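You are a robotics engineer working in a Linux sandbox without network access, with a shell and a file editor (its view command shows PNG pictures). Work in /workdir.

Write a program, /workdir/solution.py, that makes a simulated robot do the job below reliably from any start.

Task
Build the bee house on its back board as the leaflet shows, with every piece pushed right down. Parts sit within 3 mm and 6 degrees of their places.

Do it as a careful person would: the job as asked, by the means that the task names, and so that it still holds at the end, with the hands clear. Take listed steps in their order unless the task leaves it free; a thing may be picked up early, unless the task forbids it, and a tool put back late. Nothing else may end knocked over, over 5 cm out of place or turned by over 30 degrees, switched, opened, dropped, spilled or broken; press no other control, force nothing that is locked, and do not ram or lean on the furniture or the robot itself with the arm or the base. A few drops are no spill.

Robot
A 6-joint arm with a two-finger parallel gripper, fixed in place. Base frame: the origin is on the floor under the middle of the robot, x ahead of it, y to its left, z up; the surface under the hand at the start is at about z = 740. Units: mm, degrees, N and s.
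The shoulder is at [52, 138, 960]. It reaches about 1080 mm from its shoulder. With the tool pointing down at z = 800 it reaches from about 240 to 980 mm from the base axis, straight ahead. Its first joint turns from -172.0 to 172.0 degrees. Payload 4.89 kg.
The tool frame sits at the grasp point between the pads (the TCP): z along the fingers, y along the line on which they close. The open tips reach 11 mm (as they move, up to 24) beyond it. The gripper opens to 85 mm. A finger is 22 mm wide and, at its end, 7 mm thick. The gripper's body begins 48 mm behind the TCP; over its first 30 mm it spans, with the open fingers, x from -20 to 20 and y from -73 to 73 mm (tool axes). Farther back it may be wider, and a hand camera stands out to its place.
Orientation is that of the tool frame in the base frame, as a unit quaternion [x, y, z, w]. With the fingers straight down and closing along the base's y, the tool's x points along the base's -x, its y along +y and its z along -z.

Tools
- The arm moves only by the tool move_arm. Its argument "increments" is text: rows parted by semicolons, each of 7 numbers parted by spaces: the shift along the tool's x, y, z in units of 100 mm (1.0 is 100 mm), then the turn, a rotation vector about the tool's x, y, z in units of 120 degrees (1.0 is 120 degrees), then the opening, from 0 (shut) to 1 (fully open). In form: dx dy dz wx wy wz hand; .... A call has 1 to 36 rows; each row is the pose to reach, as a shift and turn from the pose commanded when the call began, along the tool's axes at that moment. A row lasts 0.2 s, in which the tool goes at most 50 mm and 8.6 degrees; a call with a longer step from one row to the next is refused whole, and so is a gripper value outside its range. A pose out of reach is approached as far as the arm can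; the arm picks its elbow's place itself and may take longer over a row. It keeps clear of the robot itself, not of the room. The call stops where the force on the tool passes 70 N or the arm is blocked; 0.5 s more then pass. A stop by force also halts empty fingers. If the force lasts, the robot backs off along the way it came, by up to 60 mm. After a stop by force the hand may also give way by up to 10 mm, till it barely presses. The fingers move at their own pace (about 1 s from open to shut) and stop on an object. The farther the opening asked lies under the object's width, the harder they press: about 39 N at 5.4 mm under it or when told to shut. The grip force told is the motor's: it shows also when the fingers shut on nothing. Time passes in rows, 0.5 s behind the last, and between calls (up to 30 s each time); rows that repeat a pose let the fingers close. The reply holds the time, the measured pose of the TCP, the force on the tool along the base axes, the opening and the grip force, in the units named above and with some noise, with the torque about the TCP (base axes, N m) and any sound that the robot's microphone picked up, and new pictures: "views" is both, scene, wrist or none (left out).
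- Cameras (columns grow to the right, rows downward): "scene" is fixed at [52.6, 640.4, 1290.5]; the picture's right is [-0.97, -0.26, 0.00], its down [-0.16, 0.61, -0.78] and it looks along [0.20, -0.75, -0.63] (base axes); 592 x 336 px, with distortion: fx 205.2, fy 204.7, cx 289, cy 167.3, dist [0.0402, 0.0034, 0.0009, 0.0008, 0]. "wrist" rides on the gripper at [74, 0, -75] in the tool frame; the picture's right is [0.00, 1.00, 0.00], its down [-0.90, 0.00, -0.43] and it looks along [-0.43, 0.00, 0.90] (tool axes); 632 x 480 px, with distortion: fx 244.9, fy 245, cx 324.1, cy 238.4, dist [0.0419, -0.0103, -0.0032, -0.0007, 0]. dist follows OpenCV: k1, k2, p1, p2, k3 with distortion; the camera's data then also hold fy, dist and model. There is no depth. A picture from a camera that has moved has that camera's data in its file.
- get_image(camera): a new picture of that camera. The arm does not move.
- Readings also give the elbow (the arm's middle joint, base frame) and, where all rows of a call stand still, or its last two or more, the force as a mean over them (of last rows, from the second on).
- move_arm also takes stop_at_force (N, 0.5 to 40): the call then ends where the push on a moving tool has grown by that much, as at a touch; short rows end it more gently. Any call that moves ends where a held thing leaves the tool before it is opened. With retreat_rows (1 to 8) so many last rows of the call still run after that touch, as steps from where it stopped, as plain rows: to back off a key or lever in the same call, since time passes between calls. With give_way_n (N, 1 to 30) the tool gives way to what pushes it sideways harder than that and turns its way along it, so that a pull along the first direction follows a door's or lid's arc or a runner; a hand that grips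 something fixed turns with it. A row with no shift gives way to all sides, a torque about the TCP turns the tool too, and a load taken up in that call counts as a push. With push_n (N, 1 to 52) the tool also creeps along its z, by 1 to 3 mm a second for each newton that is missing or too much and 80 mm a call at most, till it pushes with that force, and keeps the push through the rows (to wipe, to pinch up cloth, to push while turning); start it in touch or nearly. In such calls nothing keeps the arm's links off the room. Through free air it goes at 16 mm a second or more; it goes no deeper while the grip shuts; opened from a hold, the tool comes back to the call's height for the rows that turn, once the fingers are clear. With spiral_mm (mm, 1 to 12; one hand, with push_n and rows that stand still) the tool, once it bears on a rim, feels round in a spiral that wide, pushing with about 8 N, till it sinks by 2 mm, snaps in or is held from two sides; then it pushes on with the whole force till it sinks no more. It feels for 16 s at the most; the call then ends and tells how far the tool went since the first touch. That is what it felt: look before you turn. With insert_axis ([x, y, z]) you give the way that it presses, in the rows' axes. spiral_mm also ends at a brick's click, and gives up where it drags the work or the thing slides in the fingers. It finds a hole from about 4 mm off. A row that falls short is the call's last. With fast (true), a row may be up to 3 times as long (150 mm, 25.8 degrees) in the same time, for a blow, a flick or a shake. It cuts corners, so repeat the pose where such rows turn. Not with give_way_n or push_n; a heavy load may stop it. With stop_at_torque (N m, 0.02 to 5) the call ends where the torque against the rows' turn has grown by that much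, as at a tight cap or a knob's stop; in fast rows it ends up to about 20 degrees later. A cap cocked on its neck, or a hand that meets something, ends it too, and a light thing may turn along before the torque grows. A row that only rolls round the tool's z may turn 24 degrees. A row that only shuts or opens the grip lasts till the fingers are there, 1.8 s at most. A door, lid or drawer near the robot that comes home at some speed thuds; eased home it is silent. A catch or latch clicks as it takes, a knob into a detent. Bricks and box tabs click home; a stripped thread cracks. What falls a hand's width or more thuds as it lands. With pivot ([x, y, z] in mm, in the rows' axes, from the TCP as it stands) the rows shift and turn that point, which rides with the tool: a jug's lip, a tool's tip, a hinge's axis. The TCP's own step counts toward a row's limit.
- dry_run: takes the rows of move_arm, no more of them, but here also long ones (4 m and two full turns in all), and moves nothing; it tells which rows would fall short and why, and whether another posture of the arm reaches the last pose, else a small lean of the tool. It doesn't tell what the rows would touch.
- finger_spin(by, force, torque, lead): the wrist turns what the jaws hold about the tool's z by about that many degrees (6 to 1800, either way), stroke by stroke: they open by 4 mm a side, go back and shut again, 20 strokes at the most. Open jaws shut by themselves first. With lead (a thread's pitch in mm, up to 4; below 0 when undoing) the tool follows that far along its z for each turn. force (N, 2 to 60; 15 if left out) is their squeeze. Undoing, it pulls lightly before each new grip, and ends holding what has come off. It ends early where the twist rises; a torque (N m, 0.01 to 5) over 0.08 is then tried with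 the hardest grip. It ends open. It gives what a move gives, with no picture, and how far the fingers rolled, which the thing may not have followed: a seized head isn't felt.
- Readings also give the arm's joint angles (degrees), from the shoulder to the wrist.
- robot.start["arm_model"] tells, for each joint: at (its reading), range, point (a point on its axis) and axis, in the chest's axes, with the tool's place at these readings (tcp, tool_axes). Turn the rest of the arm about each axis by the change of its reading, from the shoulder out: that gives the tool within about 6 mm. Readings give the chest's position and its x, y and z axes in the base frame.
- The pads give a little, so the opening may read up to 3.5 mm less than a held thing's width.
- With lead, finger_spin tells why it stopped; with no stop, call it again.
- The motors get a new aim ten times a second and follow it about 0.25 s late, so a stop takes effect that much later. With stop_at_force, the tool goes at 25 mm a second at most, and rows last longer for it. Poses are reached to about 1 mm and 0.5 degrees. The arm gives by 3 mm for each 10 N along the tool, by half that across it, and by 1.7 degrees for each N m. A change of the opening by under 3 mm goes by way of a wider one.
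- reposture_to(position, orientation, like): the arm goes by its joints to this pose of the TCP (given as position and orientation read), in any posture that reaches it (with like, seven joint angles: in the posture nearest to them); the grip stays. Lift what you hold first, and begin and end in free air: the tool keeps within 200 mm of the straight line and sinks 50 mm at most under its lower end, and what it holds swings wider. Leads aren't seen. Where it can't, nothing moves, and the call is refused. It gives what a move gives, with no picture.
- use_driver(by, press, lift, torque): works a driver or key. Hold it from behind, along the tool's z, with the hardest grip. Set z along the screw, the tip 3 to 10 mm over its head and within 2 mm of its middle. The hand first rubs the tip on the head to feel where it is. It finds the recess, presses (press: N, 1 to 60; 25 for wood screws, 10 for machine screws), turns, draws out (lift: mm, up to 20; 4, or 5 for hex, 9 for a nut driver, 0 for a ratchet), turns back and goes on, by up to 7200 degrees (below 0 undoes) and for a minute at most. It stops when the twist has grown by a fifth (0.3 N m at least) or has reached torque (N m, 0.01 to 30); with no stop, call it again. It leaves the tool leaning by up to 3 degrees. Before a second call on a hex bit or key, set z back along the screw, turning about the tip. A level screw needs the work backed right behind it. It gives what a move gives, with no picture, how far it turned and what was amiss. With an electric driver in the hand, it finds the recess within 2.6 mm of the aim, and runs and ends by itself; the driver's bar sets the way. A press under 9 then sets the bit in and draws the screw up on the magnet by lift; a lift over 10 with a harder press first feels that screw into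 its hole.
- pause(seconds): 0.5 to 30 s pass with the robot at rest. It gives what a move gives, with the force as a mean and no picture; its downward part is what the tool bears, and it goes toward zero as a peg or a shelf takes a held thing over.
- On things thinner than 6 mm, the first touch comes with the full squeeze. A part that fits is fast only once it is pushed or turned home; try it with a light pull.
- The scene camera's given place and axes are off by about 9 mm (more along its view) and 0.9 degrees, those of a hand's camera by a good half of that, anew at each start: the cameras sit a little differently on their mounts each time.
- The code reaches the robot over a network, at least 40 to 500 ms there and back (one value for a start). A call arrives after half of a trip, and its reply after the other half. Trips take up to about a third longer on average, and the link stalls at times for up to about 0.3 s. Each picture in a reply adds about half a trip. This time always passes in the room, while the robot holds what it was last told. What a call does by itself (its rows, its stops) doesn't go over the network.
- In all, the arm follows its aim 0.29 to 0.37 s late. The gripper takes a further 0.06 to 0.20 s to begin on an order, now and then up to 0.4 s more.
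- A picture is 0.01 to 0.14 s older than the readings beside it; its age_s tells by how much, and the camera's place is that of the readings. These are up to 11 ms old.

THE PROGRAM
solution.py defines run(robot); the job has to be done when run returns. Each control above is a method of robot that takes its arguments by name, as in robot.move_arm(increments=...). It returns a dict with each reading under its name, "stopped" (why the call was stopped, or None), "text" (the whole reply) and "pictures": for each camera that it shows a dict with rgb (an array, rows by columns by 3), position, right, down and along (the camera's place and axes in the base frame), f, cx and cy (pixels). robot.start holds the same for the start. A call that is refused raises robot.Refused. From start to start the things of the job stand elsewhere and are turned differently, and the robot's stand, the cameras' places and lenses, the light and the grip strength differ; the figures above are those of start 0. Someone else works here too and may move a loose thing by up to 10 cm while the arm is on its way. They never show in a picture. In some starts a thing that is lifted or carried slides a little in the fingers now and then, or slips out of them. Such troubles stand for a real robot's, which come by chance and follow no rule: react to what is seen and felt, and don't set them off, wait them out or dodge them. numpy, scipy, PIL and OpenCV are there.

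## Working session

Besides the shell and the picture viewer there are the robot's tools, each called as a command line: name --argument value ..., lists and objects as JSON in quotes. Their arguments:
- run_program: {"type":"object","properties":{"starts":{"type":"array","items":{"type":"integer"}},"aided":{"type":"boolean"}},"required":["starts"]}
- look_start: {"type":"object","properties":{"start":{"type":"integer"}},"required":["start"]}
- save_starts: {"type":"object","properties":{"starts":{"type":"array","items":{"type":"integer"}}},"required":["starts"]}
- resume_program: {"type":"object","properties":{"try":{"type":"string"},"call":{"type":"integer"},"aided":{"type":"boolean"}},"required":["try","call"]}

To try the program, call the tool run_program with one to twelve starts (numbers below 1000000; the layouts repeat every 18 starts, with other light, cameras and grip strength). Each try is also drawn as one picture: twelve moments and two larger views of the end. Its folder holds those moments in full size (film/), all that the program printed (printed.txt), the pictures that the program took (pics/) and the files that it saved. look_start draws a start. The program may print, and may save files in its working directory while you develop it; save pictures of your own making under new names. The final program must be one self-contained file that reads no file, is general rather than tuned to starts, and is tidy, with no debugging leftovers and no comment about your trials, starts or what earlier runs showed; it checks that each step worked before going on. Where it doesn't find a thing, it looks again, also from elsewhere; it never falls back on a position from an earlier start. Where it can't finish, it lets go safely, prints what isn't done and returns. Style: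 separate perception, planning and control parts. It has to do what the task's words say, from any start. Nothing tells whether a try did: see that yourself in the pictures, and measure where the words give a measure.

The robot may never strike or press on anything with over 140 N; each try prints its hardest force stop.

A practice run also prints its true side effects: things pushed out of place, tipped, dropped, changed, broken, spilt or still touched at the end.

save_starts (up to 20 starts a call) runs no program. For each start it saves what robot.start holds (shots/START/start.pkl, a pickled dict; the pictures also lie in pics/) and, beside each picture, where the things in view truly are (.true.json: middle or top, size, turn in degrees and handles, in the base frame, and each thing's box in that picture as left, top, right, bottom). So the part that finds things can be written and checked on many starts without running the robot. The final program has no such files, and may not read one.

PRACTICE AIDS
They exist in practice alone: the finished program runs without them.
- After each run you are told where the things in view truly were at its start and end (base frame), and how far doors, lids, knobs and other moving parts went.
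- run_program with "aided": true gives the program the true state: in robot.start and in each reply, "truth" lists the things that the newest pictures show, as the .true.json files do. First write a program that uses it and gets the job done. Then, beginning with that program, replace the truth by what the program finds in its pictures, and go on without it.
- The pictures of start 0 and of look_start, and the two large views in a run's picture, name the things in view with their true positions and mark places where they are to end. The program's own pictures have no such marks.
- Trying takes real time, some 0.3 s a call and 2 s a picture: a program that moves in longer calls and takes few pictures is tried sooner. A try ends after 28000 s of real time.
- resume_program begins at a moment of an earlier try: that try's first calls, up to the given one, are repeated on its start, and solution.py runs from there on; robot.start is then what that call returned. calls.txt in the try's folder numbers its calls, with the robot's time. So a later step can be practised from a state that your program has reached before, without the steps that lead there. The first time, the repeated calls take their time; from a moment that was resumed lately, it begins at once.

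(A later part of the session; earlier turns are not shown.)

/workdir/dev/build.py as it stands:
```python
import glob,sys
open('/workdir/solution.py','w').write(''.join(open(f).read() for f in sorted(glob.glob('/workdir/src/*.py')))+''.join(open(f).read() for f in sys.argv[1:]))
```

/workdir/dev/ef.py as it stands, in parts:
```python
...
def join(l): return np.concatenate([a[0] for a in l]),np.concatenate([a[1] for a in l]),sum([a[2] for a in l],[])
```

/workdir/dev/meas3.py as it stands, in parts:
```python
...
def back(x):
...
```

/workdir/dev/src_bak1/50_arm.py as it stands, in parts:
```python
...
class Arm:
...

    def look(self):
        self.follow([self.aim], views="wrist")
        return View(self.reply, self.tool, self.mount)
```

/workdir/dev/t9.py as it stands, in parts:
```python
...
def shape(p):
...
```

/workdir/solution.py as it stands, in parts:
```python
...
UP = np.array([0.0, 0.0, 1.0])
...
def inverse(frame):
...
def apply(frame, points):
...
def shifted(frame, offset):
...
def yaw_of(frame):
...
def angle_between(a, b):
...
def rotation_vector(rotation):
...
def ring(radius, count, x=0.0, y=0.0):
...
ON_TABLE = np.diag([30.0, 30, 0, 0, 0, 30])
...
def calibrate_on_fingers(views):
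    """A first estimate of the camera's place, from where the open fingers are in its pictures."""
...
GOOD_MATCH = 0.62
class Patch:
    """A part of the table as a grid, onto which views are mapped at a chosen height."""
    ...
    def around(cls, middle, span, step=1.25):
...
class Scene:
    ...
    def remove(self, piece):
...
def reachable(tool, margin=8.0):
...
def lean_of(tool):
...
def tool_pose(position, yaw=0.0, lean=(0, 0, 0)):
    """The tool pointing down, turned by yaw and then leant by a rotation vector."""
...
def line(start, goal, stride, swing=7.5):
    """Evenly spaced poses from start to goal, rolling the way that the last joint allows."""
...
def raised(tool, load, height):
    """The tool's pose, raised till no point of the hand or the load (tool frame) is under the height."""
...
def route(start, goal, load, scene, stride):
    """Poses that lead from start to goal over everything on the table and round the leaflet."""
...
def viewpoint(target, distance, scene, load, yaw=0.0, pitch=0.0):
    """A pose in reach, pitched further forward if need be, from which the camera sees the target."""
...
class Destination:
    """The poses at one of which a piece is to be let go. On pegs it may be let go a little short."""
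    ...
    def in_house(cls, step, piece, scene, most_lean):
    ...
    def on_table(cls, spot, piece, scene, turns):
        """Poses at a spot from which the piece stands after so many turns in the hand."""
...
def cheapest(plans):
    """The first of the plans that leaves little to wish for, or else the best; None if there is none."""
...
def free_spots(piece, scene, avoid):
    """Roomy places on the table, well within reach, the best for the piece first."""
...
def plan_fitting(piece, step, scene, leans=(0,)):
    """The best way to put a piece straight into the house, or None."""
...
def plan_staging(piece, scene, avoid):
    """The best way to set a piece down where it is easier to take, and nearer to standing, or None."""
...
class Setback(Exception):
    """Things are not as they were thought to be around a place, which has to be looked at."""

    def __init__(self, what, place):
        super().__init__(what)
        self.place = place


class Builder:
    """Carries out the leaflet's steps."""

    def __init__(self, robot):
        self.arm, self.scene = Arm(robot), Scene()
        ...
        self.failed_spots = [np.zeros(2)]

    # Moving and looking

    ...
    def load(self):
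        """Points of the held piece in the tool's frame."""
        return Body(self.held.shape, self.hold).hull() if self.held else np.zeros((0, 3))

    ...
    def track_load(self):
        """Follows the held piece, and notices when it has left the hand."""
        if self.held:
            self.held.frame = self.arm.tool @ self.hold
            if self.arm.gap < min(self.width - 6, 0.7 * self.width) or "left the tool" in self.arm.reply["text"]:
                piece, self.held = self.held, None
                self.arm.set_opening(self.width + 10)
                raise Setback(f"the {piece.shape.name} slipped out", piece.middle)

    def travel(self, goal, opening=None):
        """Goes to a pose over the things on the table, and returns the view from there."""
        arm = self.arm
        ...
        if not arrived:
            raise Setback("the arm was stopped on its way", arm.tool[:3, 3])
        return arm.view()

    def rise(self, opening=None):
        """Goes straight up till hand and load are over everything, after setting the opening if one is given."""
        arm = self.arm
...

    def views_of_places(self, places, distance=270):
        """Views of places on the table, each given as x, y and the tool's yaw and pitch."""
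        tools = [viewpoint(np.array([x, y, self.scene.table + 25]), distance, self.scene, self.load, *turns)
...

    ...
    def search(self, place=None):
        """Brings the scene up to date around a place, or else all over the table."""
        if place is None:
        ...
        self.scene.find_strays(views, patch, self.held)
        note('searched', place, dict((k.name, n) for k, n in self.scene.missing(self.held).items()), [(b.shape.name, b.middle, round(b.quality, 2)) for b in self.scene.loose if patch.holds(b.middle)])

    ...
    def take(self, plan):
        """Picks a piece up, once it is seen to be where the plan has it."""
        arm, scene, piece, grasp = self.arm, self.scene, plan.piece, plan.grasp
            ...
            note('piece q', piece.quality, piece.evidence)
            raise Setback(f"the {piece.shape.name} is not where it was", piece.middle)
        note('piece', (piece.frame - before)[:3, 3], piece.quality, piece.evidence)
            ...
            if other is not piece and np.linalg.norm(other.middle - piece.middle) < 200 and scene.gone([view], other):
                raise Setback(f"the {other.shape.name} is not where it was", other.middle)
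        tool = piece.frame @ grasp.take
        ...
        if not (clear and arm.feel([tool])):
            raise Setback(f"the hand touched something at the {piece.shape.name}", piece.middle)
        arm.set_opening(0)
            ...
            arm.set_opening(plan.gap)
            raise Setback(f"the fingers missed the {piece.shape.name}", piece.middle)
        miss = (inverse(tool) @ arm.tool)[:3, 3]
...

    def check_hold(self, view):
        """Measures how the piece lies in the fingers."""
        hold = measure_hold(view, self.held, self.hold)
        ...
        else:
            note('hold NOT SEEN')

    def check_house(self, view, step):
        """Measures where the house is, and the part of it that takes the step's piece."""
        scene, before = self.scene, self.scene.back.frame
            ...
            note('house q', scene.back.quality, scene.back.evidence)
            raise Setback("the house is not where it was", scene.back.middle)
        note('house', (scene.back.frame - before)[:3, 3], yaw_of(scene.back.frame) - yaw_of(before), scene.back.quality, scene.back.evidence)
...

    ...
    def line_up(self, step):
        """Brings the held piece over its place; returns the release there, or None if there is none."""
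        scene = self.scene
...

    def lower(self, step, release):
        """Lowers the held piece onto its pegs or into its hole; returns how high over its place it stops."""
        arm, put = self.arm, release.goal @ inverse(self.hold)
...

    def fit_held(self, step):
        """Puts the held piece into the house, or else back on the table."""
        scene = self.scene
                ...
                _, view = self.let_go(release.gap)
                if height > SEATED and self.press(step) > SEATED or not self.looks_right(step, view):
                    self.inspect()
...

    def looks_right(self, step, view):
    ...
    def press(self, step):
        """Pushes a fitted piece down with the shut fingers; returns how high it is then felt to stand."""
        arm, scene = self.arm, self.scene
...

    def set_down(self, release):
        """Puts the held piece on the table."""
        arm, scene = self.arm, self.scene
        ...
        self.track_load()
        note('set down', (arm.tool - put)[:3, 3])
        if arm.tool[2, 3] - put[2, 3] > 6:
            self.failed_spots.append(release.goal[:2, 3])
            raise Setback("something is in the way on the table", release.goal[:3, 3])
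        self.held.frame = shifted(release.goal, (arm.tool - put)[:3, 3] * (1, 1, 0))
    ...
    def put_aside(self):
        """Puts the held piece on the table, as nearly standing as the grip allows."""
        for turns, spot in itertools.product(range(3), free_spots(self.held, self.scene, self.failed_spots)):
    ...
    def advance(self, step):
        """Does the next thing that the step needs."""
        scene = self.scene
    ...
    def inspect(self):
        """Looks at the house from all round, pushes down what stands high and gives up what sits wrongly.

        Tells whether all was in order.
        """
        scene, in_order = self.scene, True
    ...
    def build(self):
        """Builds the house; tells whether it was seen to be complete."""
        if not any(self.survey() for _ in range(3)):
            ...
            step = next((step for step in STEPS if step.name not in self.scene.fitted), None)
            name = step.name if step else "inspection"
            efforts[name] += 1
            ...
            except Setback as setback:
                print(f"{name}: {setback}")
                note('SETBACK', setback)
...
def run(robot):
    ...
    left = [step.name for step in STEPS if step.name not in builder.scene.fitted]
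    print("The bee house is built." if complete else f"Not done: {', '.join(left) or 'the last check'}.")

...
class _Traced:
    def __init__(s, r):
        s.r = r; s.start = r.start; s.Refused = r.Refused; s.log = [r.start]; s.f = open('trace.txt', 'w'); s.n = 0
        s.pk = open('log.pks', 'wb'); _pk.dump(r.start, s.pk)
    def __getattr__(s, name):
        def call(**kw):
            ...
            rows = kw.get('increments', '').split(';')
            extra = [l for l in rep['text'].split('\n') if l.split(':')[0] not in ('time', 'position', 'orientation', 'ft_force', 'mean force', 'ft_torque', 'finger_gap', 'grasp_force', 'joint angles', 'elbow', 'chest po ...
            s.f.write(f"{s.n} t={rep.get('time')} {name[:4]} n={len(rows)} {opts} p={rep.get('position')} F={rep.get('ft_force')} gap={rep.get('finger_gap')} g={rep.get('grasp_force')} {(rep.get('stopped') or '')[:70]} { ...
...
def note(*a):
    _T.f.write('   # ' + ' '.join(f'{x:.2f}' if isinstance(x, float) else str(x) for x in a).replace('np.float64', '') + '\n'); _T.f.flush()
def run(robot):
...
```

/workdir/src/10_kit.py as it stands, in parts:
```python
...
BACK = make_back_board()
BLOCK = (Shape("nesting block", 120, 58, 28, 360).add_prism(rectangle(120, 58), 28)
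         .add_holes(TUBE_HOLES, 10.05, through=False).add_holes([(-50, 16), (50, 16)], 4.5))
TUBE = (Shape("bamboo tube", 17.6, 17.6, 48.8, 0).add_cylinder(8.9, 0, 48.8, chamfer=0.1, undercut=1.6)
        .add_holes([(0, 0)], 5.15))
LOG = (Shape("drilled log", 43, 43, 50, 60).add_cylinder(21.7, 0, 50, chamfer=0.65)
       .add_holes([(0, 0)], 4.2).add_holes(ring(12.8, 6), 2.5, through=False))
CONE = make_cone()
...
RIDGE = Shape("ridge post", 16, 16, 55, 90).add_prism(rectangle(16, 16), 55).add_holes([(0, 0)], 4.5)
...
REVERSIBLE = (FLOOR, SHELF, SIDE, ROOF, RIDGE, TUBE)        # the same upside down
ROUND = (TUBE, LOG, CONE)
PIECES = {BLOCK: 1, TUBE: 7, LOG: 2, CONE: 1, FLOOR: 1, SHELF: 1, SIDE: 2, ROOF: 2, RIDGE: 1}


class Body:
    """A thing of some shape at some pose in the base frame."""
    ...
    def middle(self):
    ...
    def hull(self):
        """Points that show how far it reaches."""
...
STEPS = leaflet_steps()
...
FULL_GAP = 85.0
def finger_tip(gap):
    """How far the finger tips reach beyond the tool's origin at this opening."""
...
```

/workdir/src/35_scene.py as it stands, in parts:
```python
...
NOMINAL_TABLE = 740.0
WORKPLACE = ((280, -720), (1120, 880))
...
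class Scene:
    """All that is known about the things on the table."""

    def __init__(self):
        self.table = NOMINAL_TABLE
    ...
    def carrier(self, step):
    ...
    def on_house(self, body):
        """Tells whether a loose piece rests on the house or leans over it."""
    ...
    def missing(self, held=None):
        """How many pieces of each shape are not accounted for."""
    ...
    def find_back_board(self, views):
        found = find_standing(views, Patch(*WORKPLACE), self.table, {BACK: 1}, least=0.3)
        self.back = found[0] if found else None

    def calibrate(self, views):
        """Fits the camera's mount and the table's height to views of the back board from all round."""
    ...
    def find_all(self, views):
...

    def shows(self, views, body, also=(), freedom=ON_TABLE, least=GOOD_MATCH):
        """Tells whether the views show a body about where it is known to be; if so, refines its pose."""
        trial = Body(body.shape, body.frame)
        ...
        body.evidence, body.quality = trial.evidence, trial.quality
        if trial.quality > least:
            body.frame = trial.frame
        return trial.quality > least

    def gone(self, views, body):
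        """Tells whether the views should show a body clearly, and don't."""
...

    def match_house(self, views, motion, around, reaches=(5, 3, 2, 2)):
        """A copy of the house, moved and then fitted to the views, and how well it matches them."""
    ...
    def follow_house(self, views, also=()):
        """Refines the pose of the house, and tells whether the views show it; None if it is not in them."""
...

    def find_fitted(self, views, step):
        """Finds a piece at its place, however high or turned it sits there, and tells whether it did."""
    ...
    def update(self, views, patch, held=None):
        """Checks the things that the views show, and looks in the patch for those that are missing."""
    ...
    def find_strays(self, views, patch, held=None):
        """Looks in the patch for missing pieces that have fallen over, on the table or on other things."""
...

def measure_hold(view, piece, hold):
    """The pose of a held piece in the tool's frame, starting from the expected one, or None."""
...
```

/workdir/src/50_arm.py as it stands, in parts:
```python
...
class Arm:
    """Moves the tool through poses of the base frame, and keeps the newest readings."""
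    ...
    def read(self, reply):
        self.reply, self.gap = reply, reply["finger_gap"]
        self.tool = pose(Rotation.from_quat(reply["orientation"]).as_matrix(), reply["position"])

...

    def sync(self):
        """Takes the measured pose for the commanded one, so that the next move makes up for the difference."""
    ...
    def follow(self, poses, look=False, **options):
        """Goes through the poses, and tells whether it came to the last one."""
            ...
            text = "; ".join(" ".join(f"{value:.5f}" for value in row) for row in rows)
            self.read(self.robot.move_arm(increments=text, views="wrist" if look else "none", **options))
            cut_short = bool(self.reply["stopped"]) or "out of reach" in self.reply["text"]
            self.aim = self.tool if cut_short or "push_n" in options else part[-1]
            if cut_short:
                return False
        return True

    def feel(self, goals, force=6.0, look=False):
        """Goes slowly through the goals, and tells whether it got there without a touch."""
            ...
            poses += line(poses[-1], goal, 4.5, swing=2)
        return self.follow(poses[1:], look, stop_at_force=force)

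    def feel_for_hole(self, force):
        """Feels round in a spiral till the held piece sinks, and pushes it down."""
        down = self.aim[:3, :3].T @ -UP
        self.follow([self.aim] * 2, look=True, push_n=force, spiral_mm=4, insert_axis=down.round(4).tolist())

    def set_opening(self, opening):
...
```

```bash
cd /workdir; cat > src/60_job.py <<'E'


# ======================================================================================
# The job
# ======================================================================================

PUSH = 9.0          # the force with which pieces are pushed down
SEATED = 1.8        # a piece that is felt no higher than this over its place is right down
ENGAGED = 4.5       # a piece that has gone this far past its entry is on its pegs or in its hole
MOST_EFFORTS = 14   # for each step


class Setback(Exception):
    """Things are not as they were thought to be around a place, which has to be looked at."""

    def __init__(self, what, place):
        super().__init__(what)
        self.place = place


class Builder:
    """Carries out the leaflet's steps."""

    def __init__(self, robot):
        self.arm, self.scene = Arm(robot), Scene()
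        self.held, self.hold, self.width = None, None, None     # the piece in hand, its pose there, its width
        self.failed_spots = [np.zeros(2)]

    # Moving and looking

    @property
    def load(self):
        """Points of the held piece in the tool's frame."""
        return Body(self.held.shape, self.hold).hull() if self.held else np.zeros((0, 3))

    @property
    def in_hand(self):
        return [self.held] if self.held else []

    def track_load(self):
        """Follows the held piece, and notices when it has left the hand."""
        if self.held:
            self.held.frame = self.arm.tool @ self.hold
            if self.arm.gap < min(self.width - 6, 0.7 * self.width) or "left the tool" in self.arm.reply["text"]:
                piece, self.held = self.held, None
                self.arm.set_opening(self.width + 10)
                raise Setback(f"the {piece.shape.name} slipped out", piece.middle)

    def travel(self, goal, opening=None):
        """Goes to a pose over the things on the table, and returns the view from there."""
        arm = self.arm
        if opening is not None and not self.held:
            if raised(arm.aim, self.load, self.scene.ceiling)[2, 3] > arm.aim[2, 3] + 10:
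                self.rise()
            arm.opening = opening
        arrived = arm.follow(route(arm.aim, goal, self.load, self.scene, 32 if self.held else 46), look=True)
        self.track_load()
        if not arrived:
            raise Setback("the arm was stopped on its way", arm.tool[:3, 3])
        return arm.view()

    def rise(self, opening=None):
        """Goes straight up till hand and load are over everything, after setting the opening if one is given."""
        arm = self.arm
        arm.opening = arm.opening if opening is None else opening
        top = raised(arm.aim, self.load, self.scene.ceiling)
        near = shifted(arm.aim, min(top[2, 3] - arm.aim[2, 3], 24) * UP)
        arm.follow([arm.aim] + line(arm.aim, near, 8) + line(near, top, 16), look=True)
        self.track_load()
        return arm.view()

    def views_of_places(self, places, distance=270):
        """Views of places on the table, each given as x, y and the tool's yaw and pitch."""
        tools = [viewpoint(np.array([x, y, self.scene.table + 25]), distance, self.scene, self.load, *turns)
                 for x, y, *turns in places]
        return [self.travel(tool, FULL_GAP) for tool in tools if tool is not None]

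    def views_from_all_round(self, body, distance):
        turns = ((0, 20), (80, 0), (130, 5), (0, -12), (-60, 5), (-120, 0))
        return self.views_of_places([(*body.middle[:2], *each) for each in turns], distance)

    def survey(self):
        """Looks over the table, calibrates the camera and finds the kit."""
        scene, views = Scene(), []
        for x, pitch, ys in ((430, -8, range(700, -501, -200)), (740, 0, range(-500, 701, 200))):
            for y in ys:
                tool = tool_pose((x, y, NOMINAL_TABLE + 260), lean=(0, -pitch, 0))
                while not reachable(tool):
                    tool = shifted(tool, (-10, 0, 0))
                views.append(self.travel(tool))
        calibrate_on_fingers(views)
        if not scene.find_back_board(views):
            raise Setback("the back board is not found", None)
        views += self.views_from_all_round(scene.back, 260)
        if not scene.calibrate(views):
            raise Setback("the back board is not seen clearly", None)
        scene.find_all(views)
        self.scene = scene
        if scene.missing():
            far = self.views_of_places([(950, y) for y in range(700, -601, -185)], 300)
            scene.update(views + far, Patch(*WORKPLACE))

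    def search(self, place=None):
        """Brings the scene up to date around a place, or else all over the table."""
        if place is None:
            rows = [[(x, y) for y in range(-550, 751, 185)] for x in (400, 580, 760, 940)]
            places = [each for count, row in enumerate(rows) for each in row[::-1 if count % 2 else 1]]
            patch = Patch(*WORKPLACE)
        else:
            places, patch = ring(90, 6, *place[:2]), Patch.around(place, 230)
        views = self.views_of_places(places)
        self.scene.update(views, patch, self.held)
        self.scene.find_strays(views, patch, self.held)

    # Taking and putting

    def take(self, plan):
        """Picks a piece up, once it is seen to be where the plan has it."""
        arm, scene, piece, grasp = self.arm, self.scene, plan.piece, plan.grasp
        tool = piece.frame @ grasp.take
        view = self.travel(raised(shifted(tool, -70 * tool[:3, 2]), self.load, scene.ceiling), plan.gap)
        if not scene.shows([view], piece, least=0.52 if piece.shape in ROUND + (RIDGE,) else GOOD_MATCH):
            raise Setback(f"the {piece.shape.name} is not where it was", piece.middle)
        for other in scene.loose:
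            if other is not piece and np.linalg.norm(other.middle - piece.middle) < 200 and scene.gone([view], other):
                raise Setback(f"the {other.shape.name} is not where it was", other.middle)
        if np.linalg.norm(scene.back.middle - piece.middle) < 220 and scene.follow_house([view]) is False:
            raise Setback("the house is not where it was", scene.back.middle)
        tool = piece.frame @ grasp.take
        above = raised(tool, self.load, scene.ceiling - 12)
        if lean_of(tool) > 5:
            arm.follow(line(arm.aim, above, 15))
        if not arm.feel_through([above, shifted(tool, 16 * UP)], [tool]):
            raise Setback(f"the hand touched something at the {piece.shape.name}", piece.middle)
        arm.set_opening(0)
        if abs(arm.gap - grasp.width + 1) > 4.5:
            arm.set_opening(plan.gap)
            raise Setback(f"the fingers missed the {piece.shape.name}", piece.middle)
        miss = (inverse(tool) @ arm.tool)[:3, 3]
        self.held, self.hold, self.width = piece, shifted(inverse(grasp.hold), -miss * (1, 0, 1)), arm.gap
        scene.loose.remove(piece)

    def check_hold(self, view):
        """Measures how the piece lies in the fingers."""
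        hold = measure_hold(view, self.held, self.hold)
        if hold is not None:
            self.hold, self.held.frame = hold, view.tool @ hold

    def check_house(self, view, step):
        """Measures where the house is, and the part of it that takes the step's piece."""
        scene = self.scene
        if scene.follow_house([view], self.in_hand) is False:
            raise Setback("the house is not where it was", scene.back.middle)
        scene.shows([view], scene.carrier(step), self.in_hand, least=0.6, evidence=60)

    def let_go(self, opening):
        """Opens the fingers and rises; returns the view from above."""
        self.held = None
        return self.rise(opening)

    def line_up(self, step):
        """Brings the held piece over its place; returns the release there, or None if there is none."""
        scene = self.scene
        for _ in range(3):
            release = Destination.in_house(step, self.held, scene, 45).release(inverse(self.hold), self.width)
            if not release:
                return None
            twin, put = inverse(scene.place(step)) @ release.goal, release.goal @ inverse(self.hold)
            view = self.travel(raised(put, self.load, scene.ceiling))
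            self.check_hold(view)
            self.check_house(view, step)
            goal = scene.place(step) @ twin
            change = inverse(put) @ goal @ inverse(self.hold)
            if np.linalg.norm(change[:3, 3]) < 6 and np.linalg.norm(rotation_vector(change[:3, :3])) < 4:
                return release._replace(goal=goal)
        return None

    def lower(self, step, release):
        """Lowers the held piece onto its pegs or into its hole; returns how high over its place it stops."""
        arm, put = self.arm, release.goal @ inverse(self.hold)
        aside = self.scene.carrier(step).frame[:3, :3] @ step.aside
        entry = shifted(put, step.entry * UP)
        start = max(arm.aim[2, 3] - entry[2, 3] - 10, 16)
        if arm.feel_through([shifted(entry, aside + rise * UP) for rise in (start, 14)],
                            [shifted(entry, rise * UP) for rise in (9, 3)]):
            arm.sync()
            arm.feel([shifted(entry, UP), shifted(put, (release.short or -5) * UP)], PUSH)
        self.track_load()
        over_entry = arm.tool[2, 3] - entry[2, 3]
        if over_entry > 12:
            raise Setback("something is in the way in the house", self.scene.back.middle)
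        if over_entry > -ENGAGED:
            self.check_house(arm.look(), step)
            arm.feel_for_hole(PUSH)
            self.track_load()
        return arm.tool[2, 3] - put[2, 3]

    def fit_held(self, step):
        """Puts the held piece into the house, or else back on the table."""
        for _ in range(3):
            release = self.line_up(step)
            if not release:
                break
            height = self.lower(step, release)
            if height < step.entry - ENGAGED:
                self.held.frame = release.goal
                self.scene.fitted[step.name] = self.held
                in_place = self.scene.looks_right([self.let_go(release.gap)], step)
                if not in_place or not -2.5 < height < SEATED and self.press(step) > SEATED:
                    self.inspect()
                return
        self.put_aside()

    def press(self, step):
        """Pushes a fitted piece down with the shut fingers; returns how high it is then felt to stand."""
        arm, scene = self.arm, self.scene
        place = scene.place(step)
        top = apply(place, step.shape.height * UP) + finger_tip(0) * UP
        tool = min((tool_pose(top, yaw_of(place) + yaw) for yaw in (0, 180)), key=awkwardness)
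        self.travel(raised(tool, self.load, scene.ceiling + step.entry - 12), 0)
        arm.set_opening(0)
        arm.feel([shifted(tool, -5 * UP)], PUSH)
        height = arm.tool[2, 3] - tool[2, 3]
        self.rise()
        return height

    def set_down(self, release):
        """Puts the held piece on the table."""
        arm, scene = self.arm, self.scene
        self.check_hold(self.travel(raised(release.goal @ inverse(self.hold), self.load, scene.ceiling)))
        put = release.goal @ inverse(self.hold)
        arm.feel([raised(put, self.load, scene.ceiling - 10), shifted(put, -20 * UP)], 4)
        self.track_load()
        if arm.tool[2, 3] - put[2, 3] > 11:
            self.failed_spots.append(release.goal[:2, 3])
            raise Setback("something is in the way on the table", release.goal[:3, 3])
        self.held.frame = shifted(release.goal, (arm.tool - put)[:3, 3] * (1, 1, 0))
        scene.loose.append(self.held)
        self.let_go(release.gap)

    def put_aside(self):
        """Puts the held piece on the table, as nearly standing as the grip allows."""
        for turns, spot in itertools.product(range(3), free_spots(self.held, self.scene, self.failed_spots)):
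            destination = Destination.on_table(spot, self.held, self.scene, turns)
            release = destination.release(inverse(self.hold), self.width)
            if release:
                return self.set_down(release)
        self.put_anyhow()

    def put_anyhow(self):
        """Lowers the held piece at a free spot, just as it lies in the fingers, and lets it go when it touches."""
        arm, scene = self.arm, self.scene
        spot = free_spots(self.held, scene, self.failed_spots)[0]
        self.travel(raised(shifted(arm.aim, spot - self.held.middle), self.load, scene.ceiling))
        arm.feel([shifted(arm.aim, (scene.table - scene.ceiling - 20) * UP)], 4)
        self.let_go(self.width + 20)
        raise Setback("a piece was put down anyhow", spot)

    # The steps

    def advance(self, step):
        """Does the next thing that the step needs."""
        scene = self.scene
        if self.held:
            return self.fit_held(step) if self.held.shape is step.shape else self.put_aside()
        pieces = ([body for body in scene.loose if scene.on_house(body)]
                  or [body for body in scene.loose if body.shape is step.shape])
        if not pieces:
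            return self.search()
        plan = cheapest(plan_fitting(piece, step, scene) for piece in pieces if piece.shape is step.shape)
        if plan:
            self.take(plan)
            return self.fit_held(step)
        nearest = sorted(scene.loose, key=lambda body: min(np.linalg.norm(body.middle - each.middle) for each in pieces))
        avoid = self.failed_spots + [piece.middle for piece in pieces]
        plan = next(filter(None, (plan_staging(piece, scene, avoid) for piece in nearest[:len(pieces) + 3])), None)
        if not plan:
            return self.search(pieces[0].middle)
        self.take(plan)
        self.set_down(plan.release)

    def inspect(self):
        """Looks at the house from all round, pushes down what stands high and gives up what sits wrongly.

        Tells whether all was in order.
        """
        scene, in_order = self.scene, True
        views = self.views_from_all_round(scene.back, 230)
        if not scene.follow_house(views):
            raise Setback("the house is not where it was", scene.back.middle)
        steps = [step for step in STEPS if step.name in scene.fitted]
        for step in [step for step in steps if step is steps[-1] or step.shape not in BUILT_IN]:
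            if not scene.find_fitted(views, step):
                del scene.fitted[step.name]
                raise Setback(f"the {step.name} is not in its place", scene.back.middle)
            error = scene.error(step)
            if error.aside > 3.5 or error.spin > 5 or error.high > step.entry - 4:
                scene.loose.append(scene.fitted.pop(step.name))
                in_order = False
            elif error.high > SEATED and self.press(step) > SEATED:
                in_order = False
        return in_order

    def build(self):
        """Builds the house; tells whether it was seen to be complete."""
        efforts, doubtful = collections.Counter(), None
        while True:
            step = next((step for step in STEPS if step.name not in self.scene.fitted), None)
            name = "survey" if not self.scene.back else step.name if step else "inspection"
            efforts[name] += 1
            if efforts[name] > MOST_EFFORTS:
                return False
            try:
                place, doubtful = doubtful, None
                if not self.scene.back:
                    self.survey()
                elif place is not None:
                    self.search(place)
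                elif step:
                    self.advance(step)
                elif self.inspect():
                    return True
            except Setback as setback:
                print(f"{name}: {setback}")
                doubtful = setback.place

    def withdraw(self):
        """Puts down what is still held, and takes the hand well clear."""
        for _ in range(4):
            try:
                if self.held:
                    self.put_aside()
                self.travel(tool_pose((430, 100, self.scene.table + 260)), FULL_GAP)
                return
            except Setback as setback:
                print(f"withdrawing: {setback}")


def run(robot):
    builder = Builder(robot)
    complete = builder.build()
    builder.withdraw()
    left = [step.name for step in STEPS if step.name not in builder.scene.fitted]
    print("The bee house is built." if complete else f"Not done: {', '.join(left) or 'the last check'}.")
E
python3 - <<'E'
p='src/50_arm.py'; s=open(p).read()
s=s.replace('''    def sync(self):''','''    def look(self):
        """A new picture."""
        self.follow([self.aim], look=True)
        return self.view()

    def sync(self):''')
s=s.replace('''    def feel(self, goals, force=6.0, look=False):''','''    def feel(self, goals, force=6.0):''')
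s=s.replace('''        return self.follow(poses[1:], look, stop_at_force=force)
''','''        return self.follow(poses[1:], stop_at_force=force)

    def feel_through(self, coarse, fine):
        """Feels through two sets of goals; with the second it makes up for its error in the first."""
        if not self.feel(coarse):
            return False
        self.sync()
        return self.feel(fine)
''')
s=s.replace("self.follow([self.aim] * 2, look=True, push_n=force","self.follow([self.aim] * 3, push_n=force")
s=s.replace('''            self.read(self.robot.move_arm(increments=text, views="wrist" if look else "none", **options))
''','''            try:
                self.read(self.robot.move_arm(increments=text, views="wrist" if look else "none", **options))
            except self.robot.Refused:
                return False
''')
open(p,'w').write(s)
p='src/35_scene.py'; s=open(p).read()
s=s.replace('''        self.back = found[0] if found else None
''','''        self.back = found[0] if found else None
        return self.back
''')
s=s.replace('''freedom=ON_TABLE, least=GOOD_MATCH):
        """Tells whether the views show a body about''','''freedom=ON_TABLE, least=GOOD_MATCH, evidence=0):
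        """Tells whether the views show a body about''')
s=s.replace('''        if trial.quality > least:
            body.frame = trial.frame
''','''        if trial.quality > least and trial.evidence > evidence:
            body.frame = trial.frame
''')
s=s.replace('''    def find_fitted(self''','''    def looks_right(self, views, step):
        """Tells whether the views show a fitted piece in its place."""
        if not (self.follow_house(views) and self.shows(views, self.fitted[step.name], least=0.45)):
            return False
        error = self.error(step)
        return error.aside < 3 and error.spin < 4

    def find_fitted(self''')
open(p,'w').write(s)
p='src/10_kit.py'; s=open(p).read()
s=s.replace('''ROUND = (TUBE, LOG, CONE)
''','''ROUND = (TUBE, LOG, CONE)
BUILT_IN = (BLOCK, CONE, RIDGE)     # later pieces shade or hem them in
''')
open(p,'w').write(s)
E
cat > dev/trace.py <<'E'


import pickle as _pk, time as _time
class _Traced:
    def __init__(s, r):
        s.r = r; s.start = r.start; s.Refused = r.Refused; s.f = open('trace.txt', 'w'); s.n = 0
        s.pk = open('log.pks', 'wb'); _pk.dump(r.start, s.pk)
    def __getattr__(s, name):
        def call(**kw):
            try: rep = getattr(s.r, name)(**kw)
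            except s.Refused as e:
                note('REFUSED', e); raise
            s.n += 1
            opts = {k: v for k, v in kw.items() if k not in ('increments', 'views', 'camera', 'insert_axis')}
            rows = kw.get('increments', '').split(';')
            extra = [l for l in rep['text'].split('\n') if l.split(':')[0] not in ('time', 'position', 'orientation', 'ft_force', 'mean force', 'ft_torque', 'finger_gap', 'grasp_force', 'joint angles', 'elbow', 'chest position', 'chest axes', "joints allow a turn about the tool's z of")]
            s.f.write(f"{s.n} t={rep.get('time')} n={len(rows)} {opts} p={rep.get('position')} F={rep.get('ft_force')} gap={rep.get('finger_gap')} g={rep.get('grasp_force')} {(rep.get('stopped') or '')[:60]} {' | '.join(e for e in extra if not e.startswith('stopped'))[:200]}\n"); s.f.flush()
            d = dict(rep); d['n'] = s.n; _pk.dump(d, s.pk); s.pk.flush()
            return rep
        return call
def note(*a):
    _T.f.write('   # ' + ' '.join(f'{x:.2f}' if isinstance(x, float) else str(x) for x in a).replace('np.float64', '') + '\n'); _T.f.flush()
_EV = []
def _event(kind, **kw):
    _EV.append(dict(kind=kind, n=_T.n, **kw)); _pk.dump(_EV, open('events.pkl', 'wb'))
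def _wrap(owner, name, before=None, after=None):
    f = owner[name] if isinstance(owner, dict) else getattr(owner, name)
    def g(*a, **k):
        b = before(*a, **k) if before else None
        r = f(*a, **k)
        if after: after(b, r, *a, **k)
        return r
    if isinstance(owner, dict): owner[name] = g
    else: setattr(owner, name, g)
def _state(sc):
    return dict(table=sc.table, back=sc.back.frame, fitted={k: b.frame for k, b in sc.fitted.items()}, loose=[(b.shape.name, b.frame) for b in sc.loose], fixtures=[(b.shape.name, b.frame) for b in sc.fixtures], trodden=sc.trodden)
_wrap(Setback, '__init__', lambda s, w, p: note('SETBACK', w, p))
_wrap(Builder, 'survey', None, lambda b, r, s: (note('survey', s.scene.table, s.arm.mount.correction[:3, 3], dict((k.name, n) for k, n in s.scene.missing().items()), [b.shape.name for b in s.scene.fixtures], min(b.quality for b in s.scene.loose)), _event('survey', mount=s.arm.mount.correction, scene=_state(s.scene))))
_wrap(Builder, 'advance', lambda s, st: (note('=====', st.name), _event('advance', step=st.name, scene=_state(s.scene))))
_wrap(Builder, 'search', lambda s, p=None: (_event('search', place=p, scene=_state(s.scene), held=s.held and (s.held.shape.name, s.hold)), set(map(id, s.scene.loose)))[1], lambda b, r, s, p=None: note('searched', p, 'missing', dict((k.name, n) for k, n in s.scene.missing(s.held).items()), 'new', [(x.shape.name, x.middle, round(angle_between(x.frame[:3, 2], UP)), round(x.quality, 2)) for x in s.scene.loose if id(x) not in b], 'house', s.scene.back.middle))
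_wrap(Builder, 'take', lambda s, p: (note('plan', p.piece.shape.name, p.piece.middle, 'hold', p.grasp.hold[:3, 3], 'lean', lean_of(p.piece.frame @ p.grasp.take), 'gap', p.gap, 'to', p.release.goal[:3, 3], np.array(p.release[1:]), p.cost), p.piece.frame)[1],
      lambda b, r, s, p: (note('took', 'moved', (p.piece.frame - b)[:3, 3], 'q', p.piece.quality, 'miss', (s.hold - inverse(p.grasp.hold))[:3, 3]), _event('took', shape=p.piece.shape.name, hold=s.hold)))
_wrap(globals(), 'measure_hold', None, lambda b, r, v, p, h: (note('hold', *(('NOT SEEN',) if r is None else (apply(r, p.shape.height / 2 * UP) - apply(h, p.shape.height / 2 * UP), rotation_vector(r[:3, :3] @ h[:3, :3].T))), p.quality), _event('hold', shape=p.shape.name, before=h, after=r)))
_wrap(Builder, 'check_house', lambda s, v, st: s.scene.place(st), lambda b, r, s, v, st: note('place', (s.scene.place(st) - b)[:3, 3], yaw_of(s.scene.place(st)) - yaw_of(b), 'carrier q', s.scene.carrier(st).quality, s.scene.carrier(st).evidence))
_wrap(Scene, 'match_house', None, lambda b, r, *a, **k: r[1] < 0.65 and note('house q', r[1], sum(x.evidence for x in r[0])))
_wrap(Builder, 'lower', None, lambda b, r, s, st, rel: note('lowered', (s.arm.tool - rel.goal @ inverse(s.hold))[:3, 3]))
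_wrap(Scene, 'looks_right', None, lambda b, r, s, v, st: note('after', r, np.array(s.error(st)), s.fitted[st.name].quality))
_wrap(Scene, 'find_fitted', None, lambda b, r, s, v, st: note('inspect', st.name, r, np.array(s.error(st)), s.fitted[st.name].quality))
_wrap(Scene, 'shows', None, lambda b, r, s, v, body, *a, **k: r or body.shape in (BACK, BLOCK) or note('not shown', body.shape.name, body.middle, body.quality, body.evidence))
_wrap(Builder, 'press', None, lambda b, r, s, st: note('pressed', st.name, r))
_wrap(Builder, 'set_down', lambda s, r: note('set down', r.goal[:3, 3]))
_run = run
def run(robot):
    global _T
    np.set_printoptions(precision=2, suppress=True, linewidth=200)
    _T = _Traced(robot)
    try: _run(_T); print('calls', _T.n)
    except Exception:
        import traceback; note(traceback.format_exc()); print(traceback.format_exc()[-600:])
E
python3 dev/build.py dev/trace.py; python3 -c "import solution"; python3 -m pyflakes solution.py 2>&1 | head; cat dev/t2.py
```

```text
python3.13: No module named pyflakes
exec(open('dev/lib.py').read())
ims=[]
for s in map(int,sys.argv[1:]):
    L,V,m=load(f'runs/005_start{s}')
    t=time.time();calibrate_on_fingers(V[:14]);sc=Scene()
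    t0=time.time();sc.find_back_board(V[:14]);t1=time.time()
    ok=sc.calibrate(V);t2=time.time();sc.find_all(V);t3=time.time()
    print(s,ok,m.correction[:3,3],sc.table,{k.name:n for k,n in sc.missing().items()},'t',round(t0-t),round(t1-t0),round(t2-t1),round(t3-t2),[(b.shape.name,b.frame[:3,3],round(yaw_of(b.frame))) for b in sc.fixtures])
    print('  ',' '.join(f'{b.shape.name[:5]}:{b.quality:.2f}' for b in sc.bodies))
    for T in truth_bodies(L[0]['truth']):
        d=min([np.linalg.norm(b.middle-T.middle) for b in sc.bodies if b.shape is T.shape]+[99])
        if d>1.5: print('   MISS',T.shape.name,T.middle,d)
    for b in sc.fixtures: b.quality=1
    ims.append(draw(V[14],sc.bodies,s=1))
    pickle.dump((m.correction,[(b.shape.name,b.frame) for b in sc.bodies]),open(f'dev/world{s}.pkl','wb'))
mont(ims,3,f'dev/a{sys.argv[1]}.png')
```

```bash
cd /workdir; python3 dev/t2.py 18 21 26 2>&1 | cut -c1-330
```

```text
18 True [5.32 3.56 4.39] 740.2618211837389 {'ridge post': 1} t 2 10 1 18 [('tube rack', array([759.46, -65.29, 740.26]), -90), ('leaflet', array([897.78, -26.46, 740.26]), -93)]
   back :0.92 floor:0.95 roof :0.96 roof :0.96 shelf:0.95 nesti:0.95 side :0.97 side :0.97 drill:0.99 drill:0.99 pine :0.81 bambo:0.96 bambo:0.94 bambo:0.93 bambo:0.92 bambo:0.91 bambo:0.89 bambo:0.82 tube :0.98 leafl:0.00
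   MISS ridge post [979.  393.  767.5] 99
21 True [2.89 1.25 2.89] 740.5884369285369 {} t 0 8 1 14 [('tube rack', array([659.91,  85.4 , 740.59]), -90), ('leaflet', array([816.52, 107.56, 740.59]), -92)]
   back :0.89 floor:0.96 roof :0.98 roof :0.83 shelf:0.94 nesti:0.94 side :0.86 side :0.79 drill:0.99 drill:0.99 pine :0.85 bambo:0.95 bambo:0.94 bambo:0.94 bambo:0.93 bambo:0.90 bambo:0.88 bambo:0.86 ridge:0.86 tube :0.97 leafl:0.00
26 True [-0.62 -3.08  1.79] 740.104471194937 {} t 0 8 1 13 [('tube rack', array([813.88,  88.22, 740.1 ]), 116), ('leaflet', array([934.79,  86.21, 740.1 ]), -89)]
   back :0.91 floor:0.97 roof :0.95 roof :0.94 shelf:0.91 nesti:0.91 side :0.95 side :0.94 drill:0.99 drill:0.97 pine :0.83 bambo:0.95 bambo:0.95 bambo:0.94 bambo:0.94 bambo:0.91 bambo:0.88 bambo:0.87 ridge:0.90 tube :0.70 leafl:0.00
```

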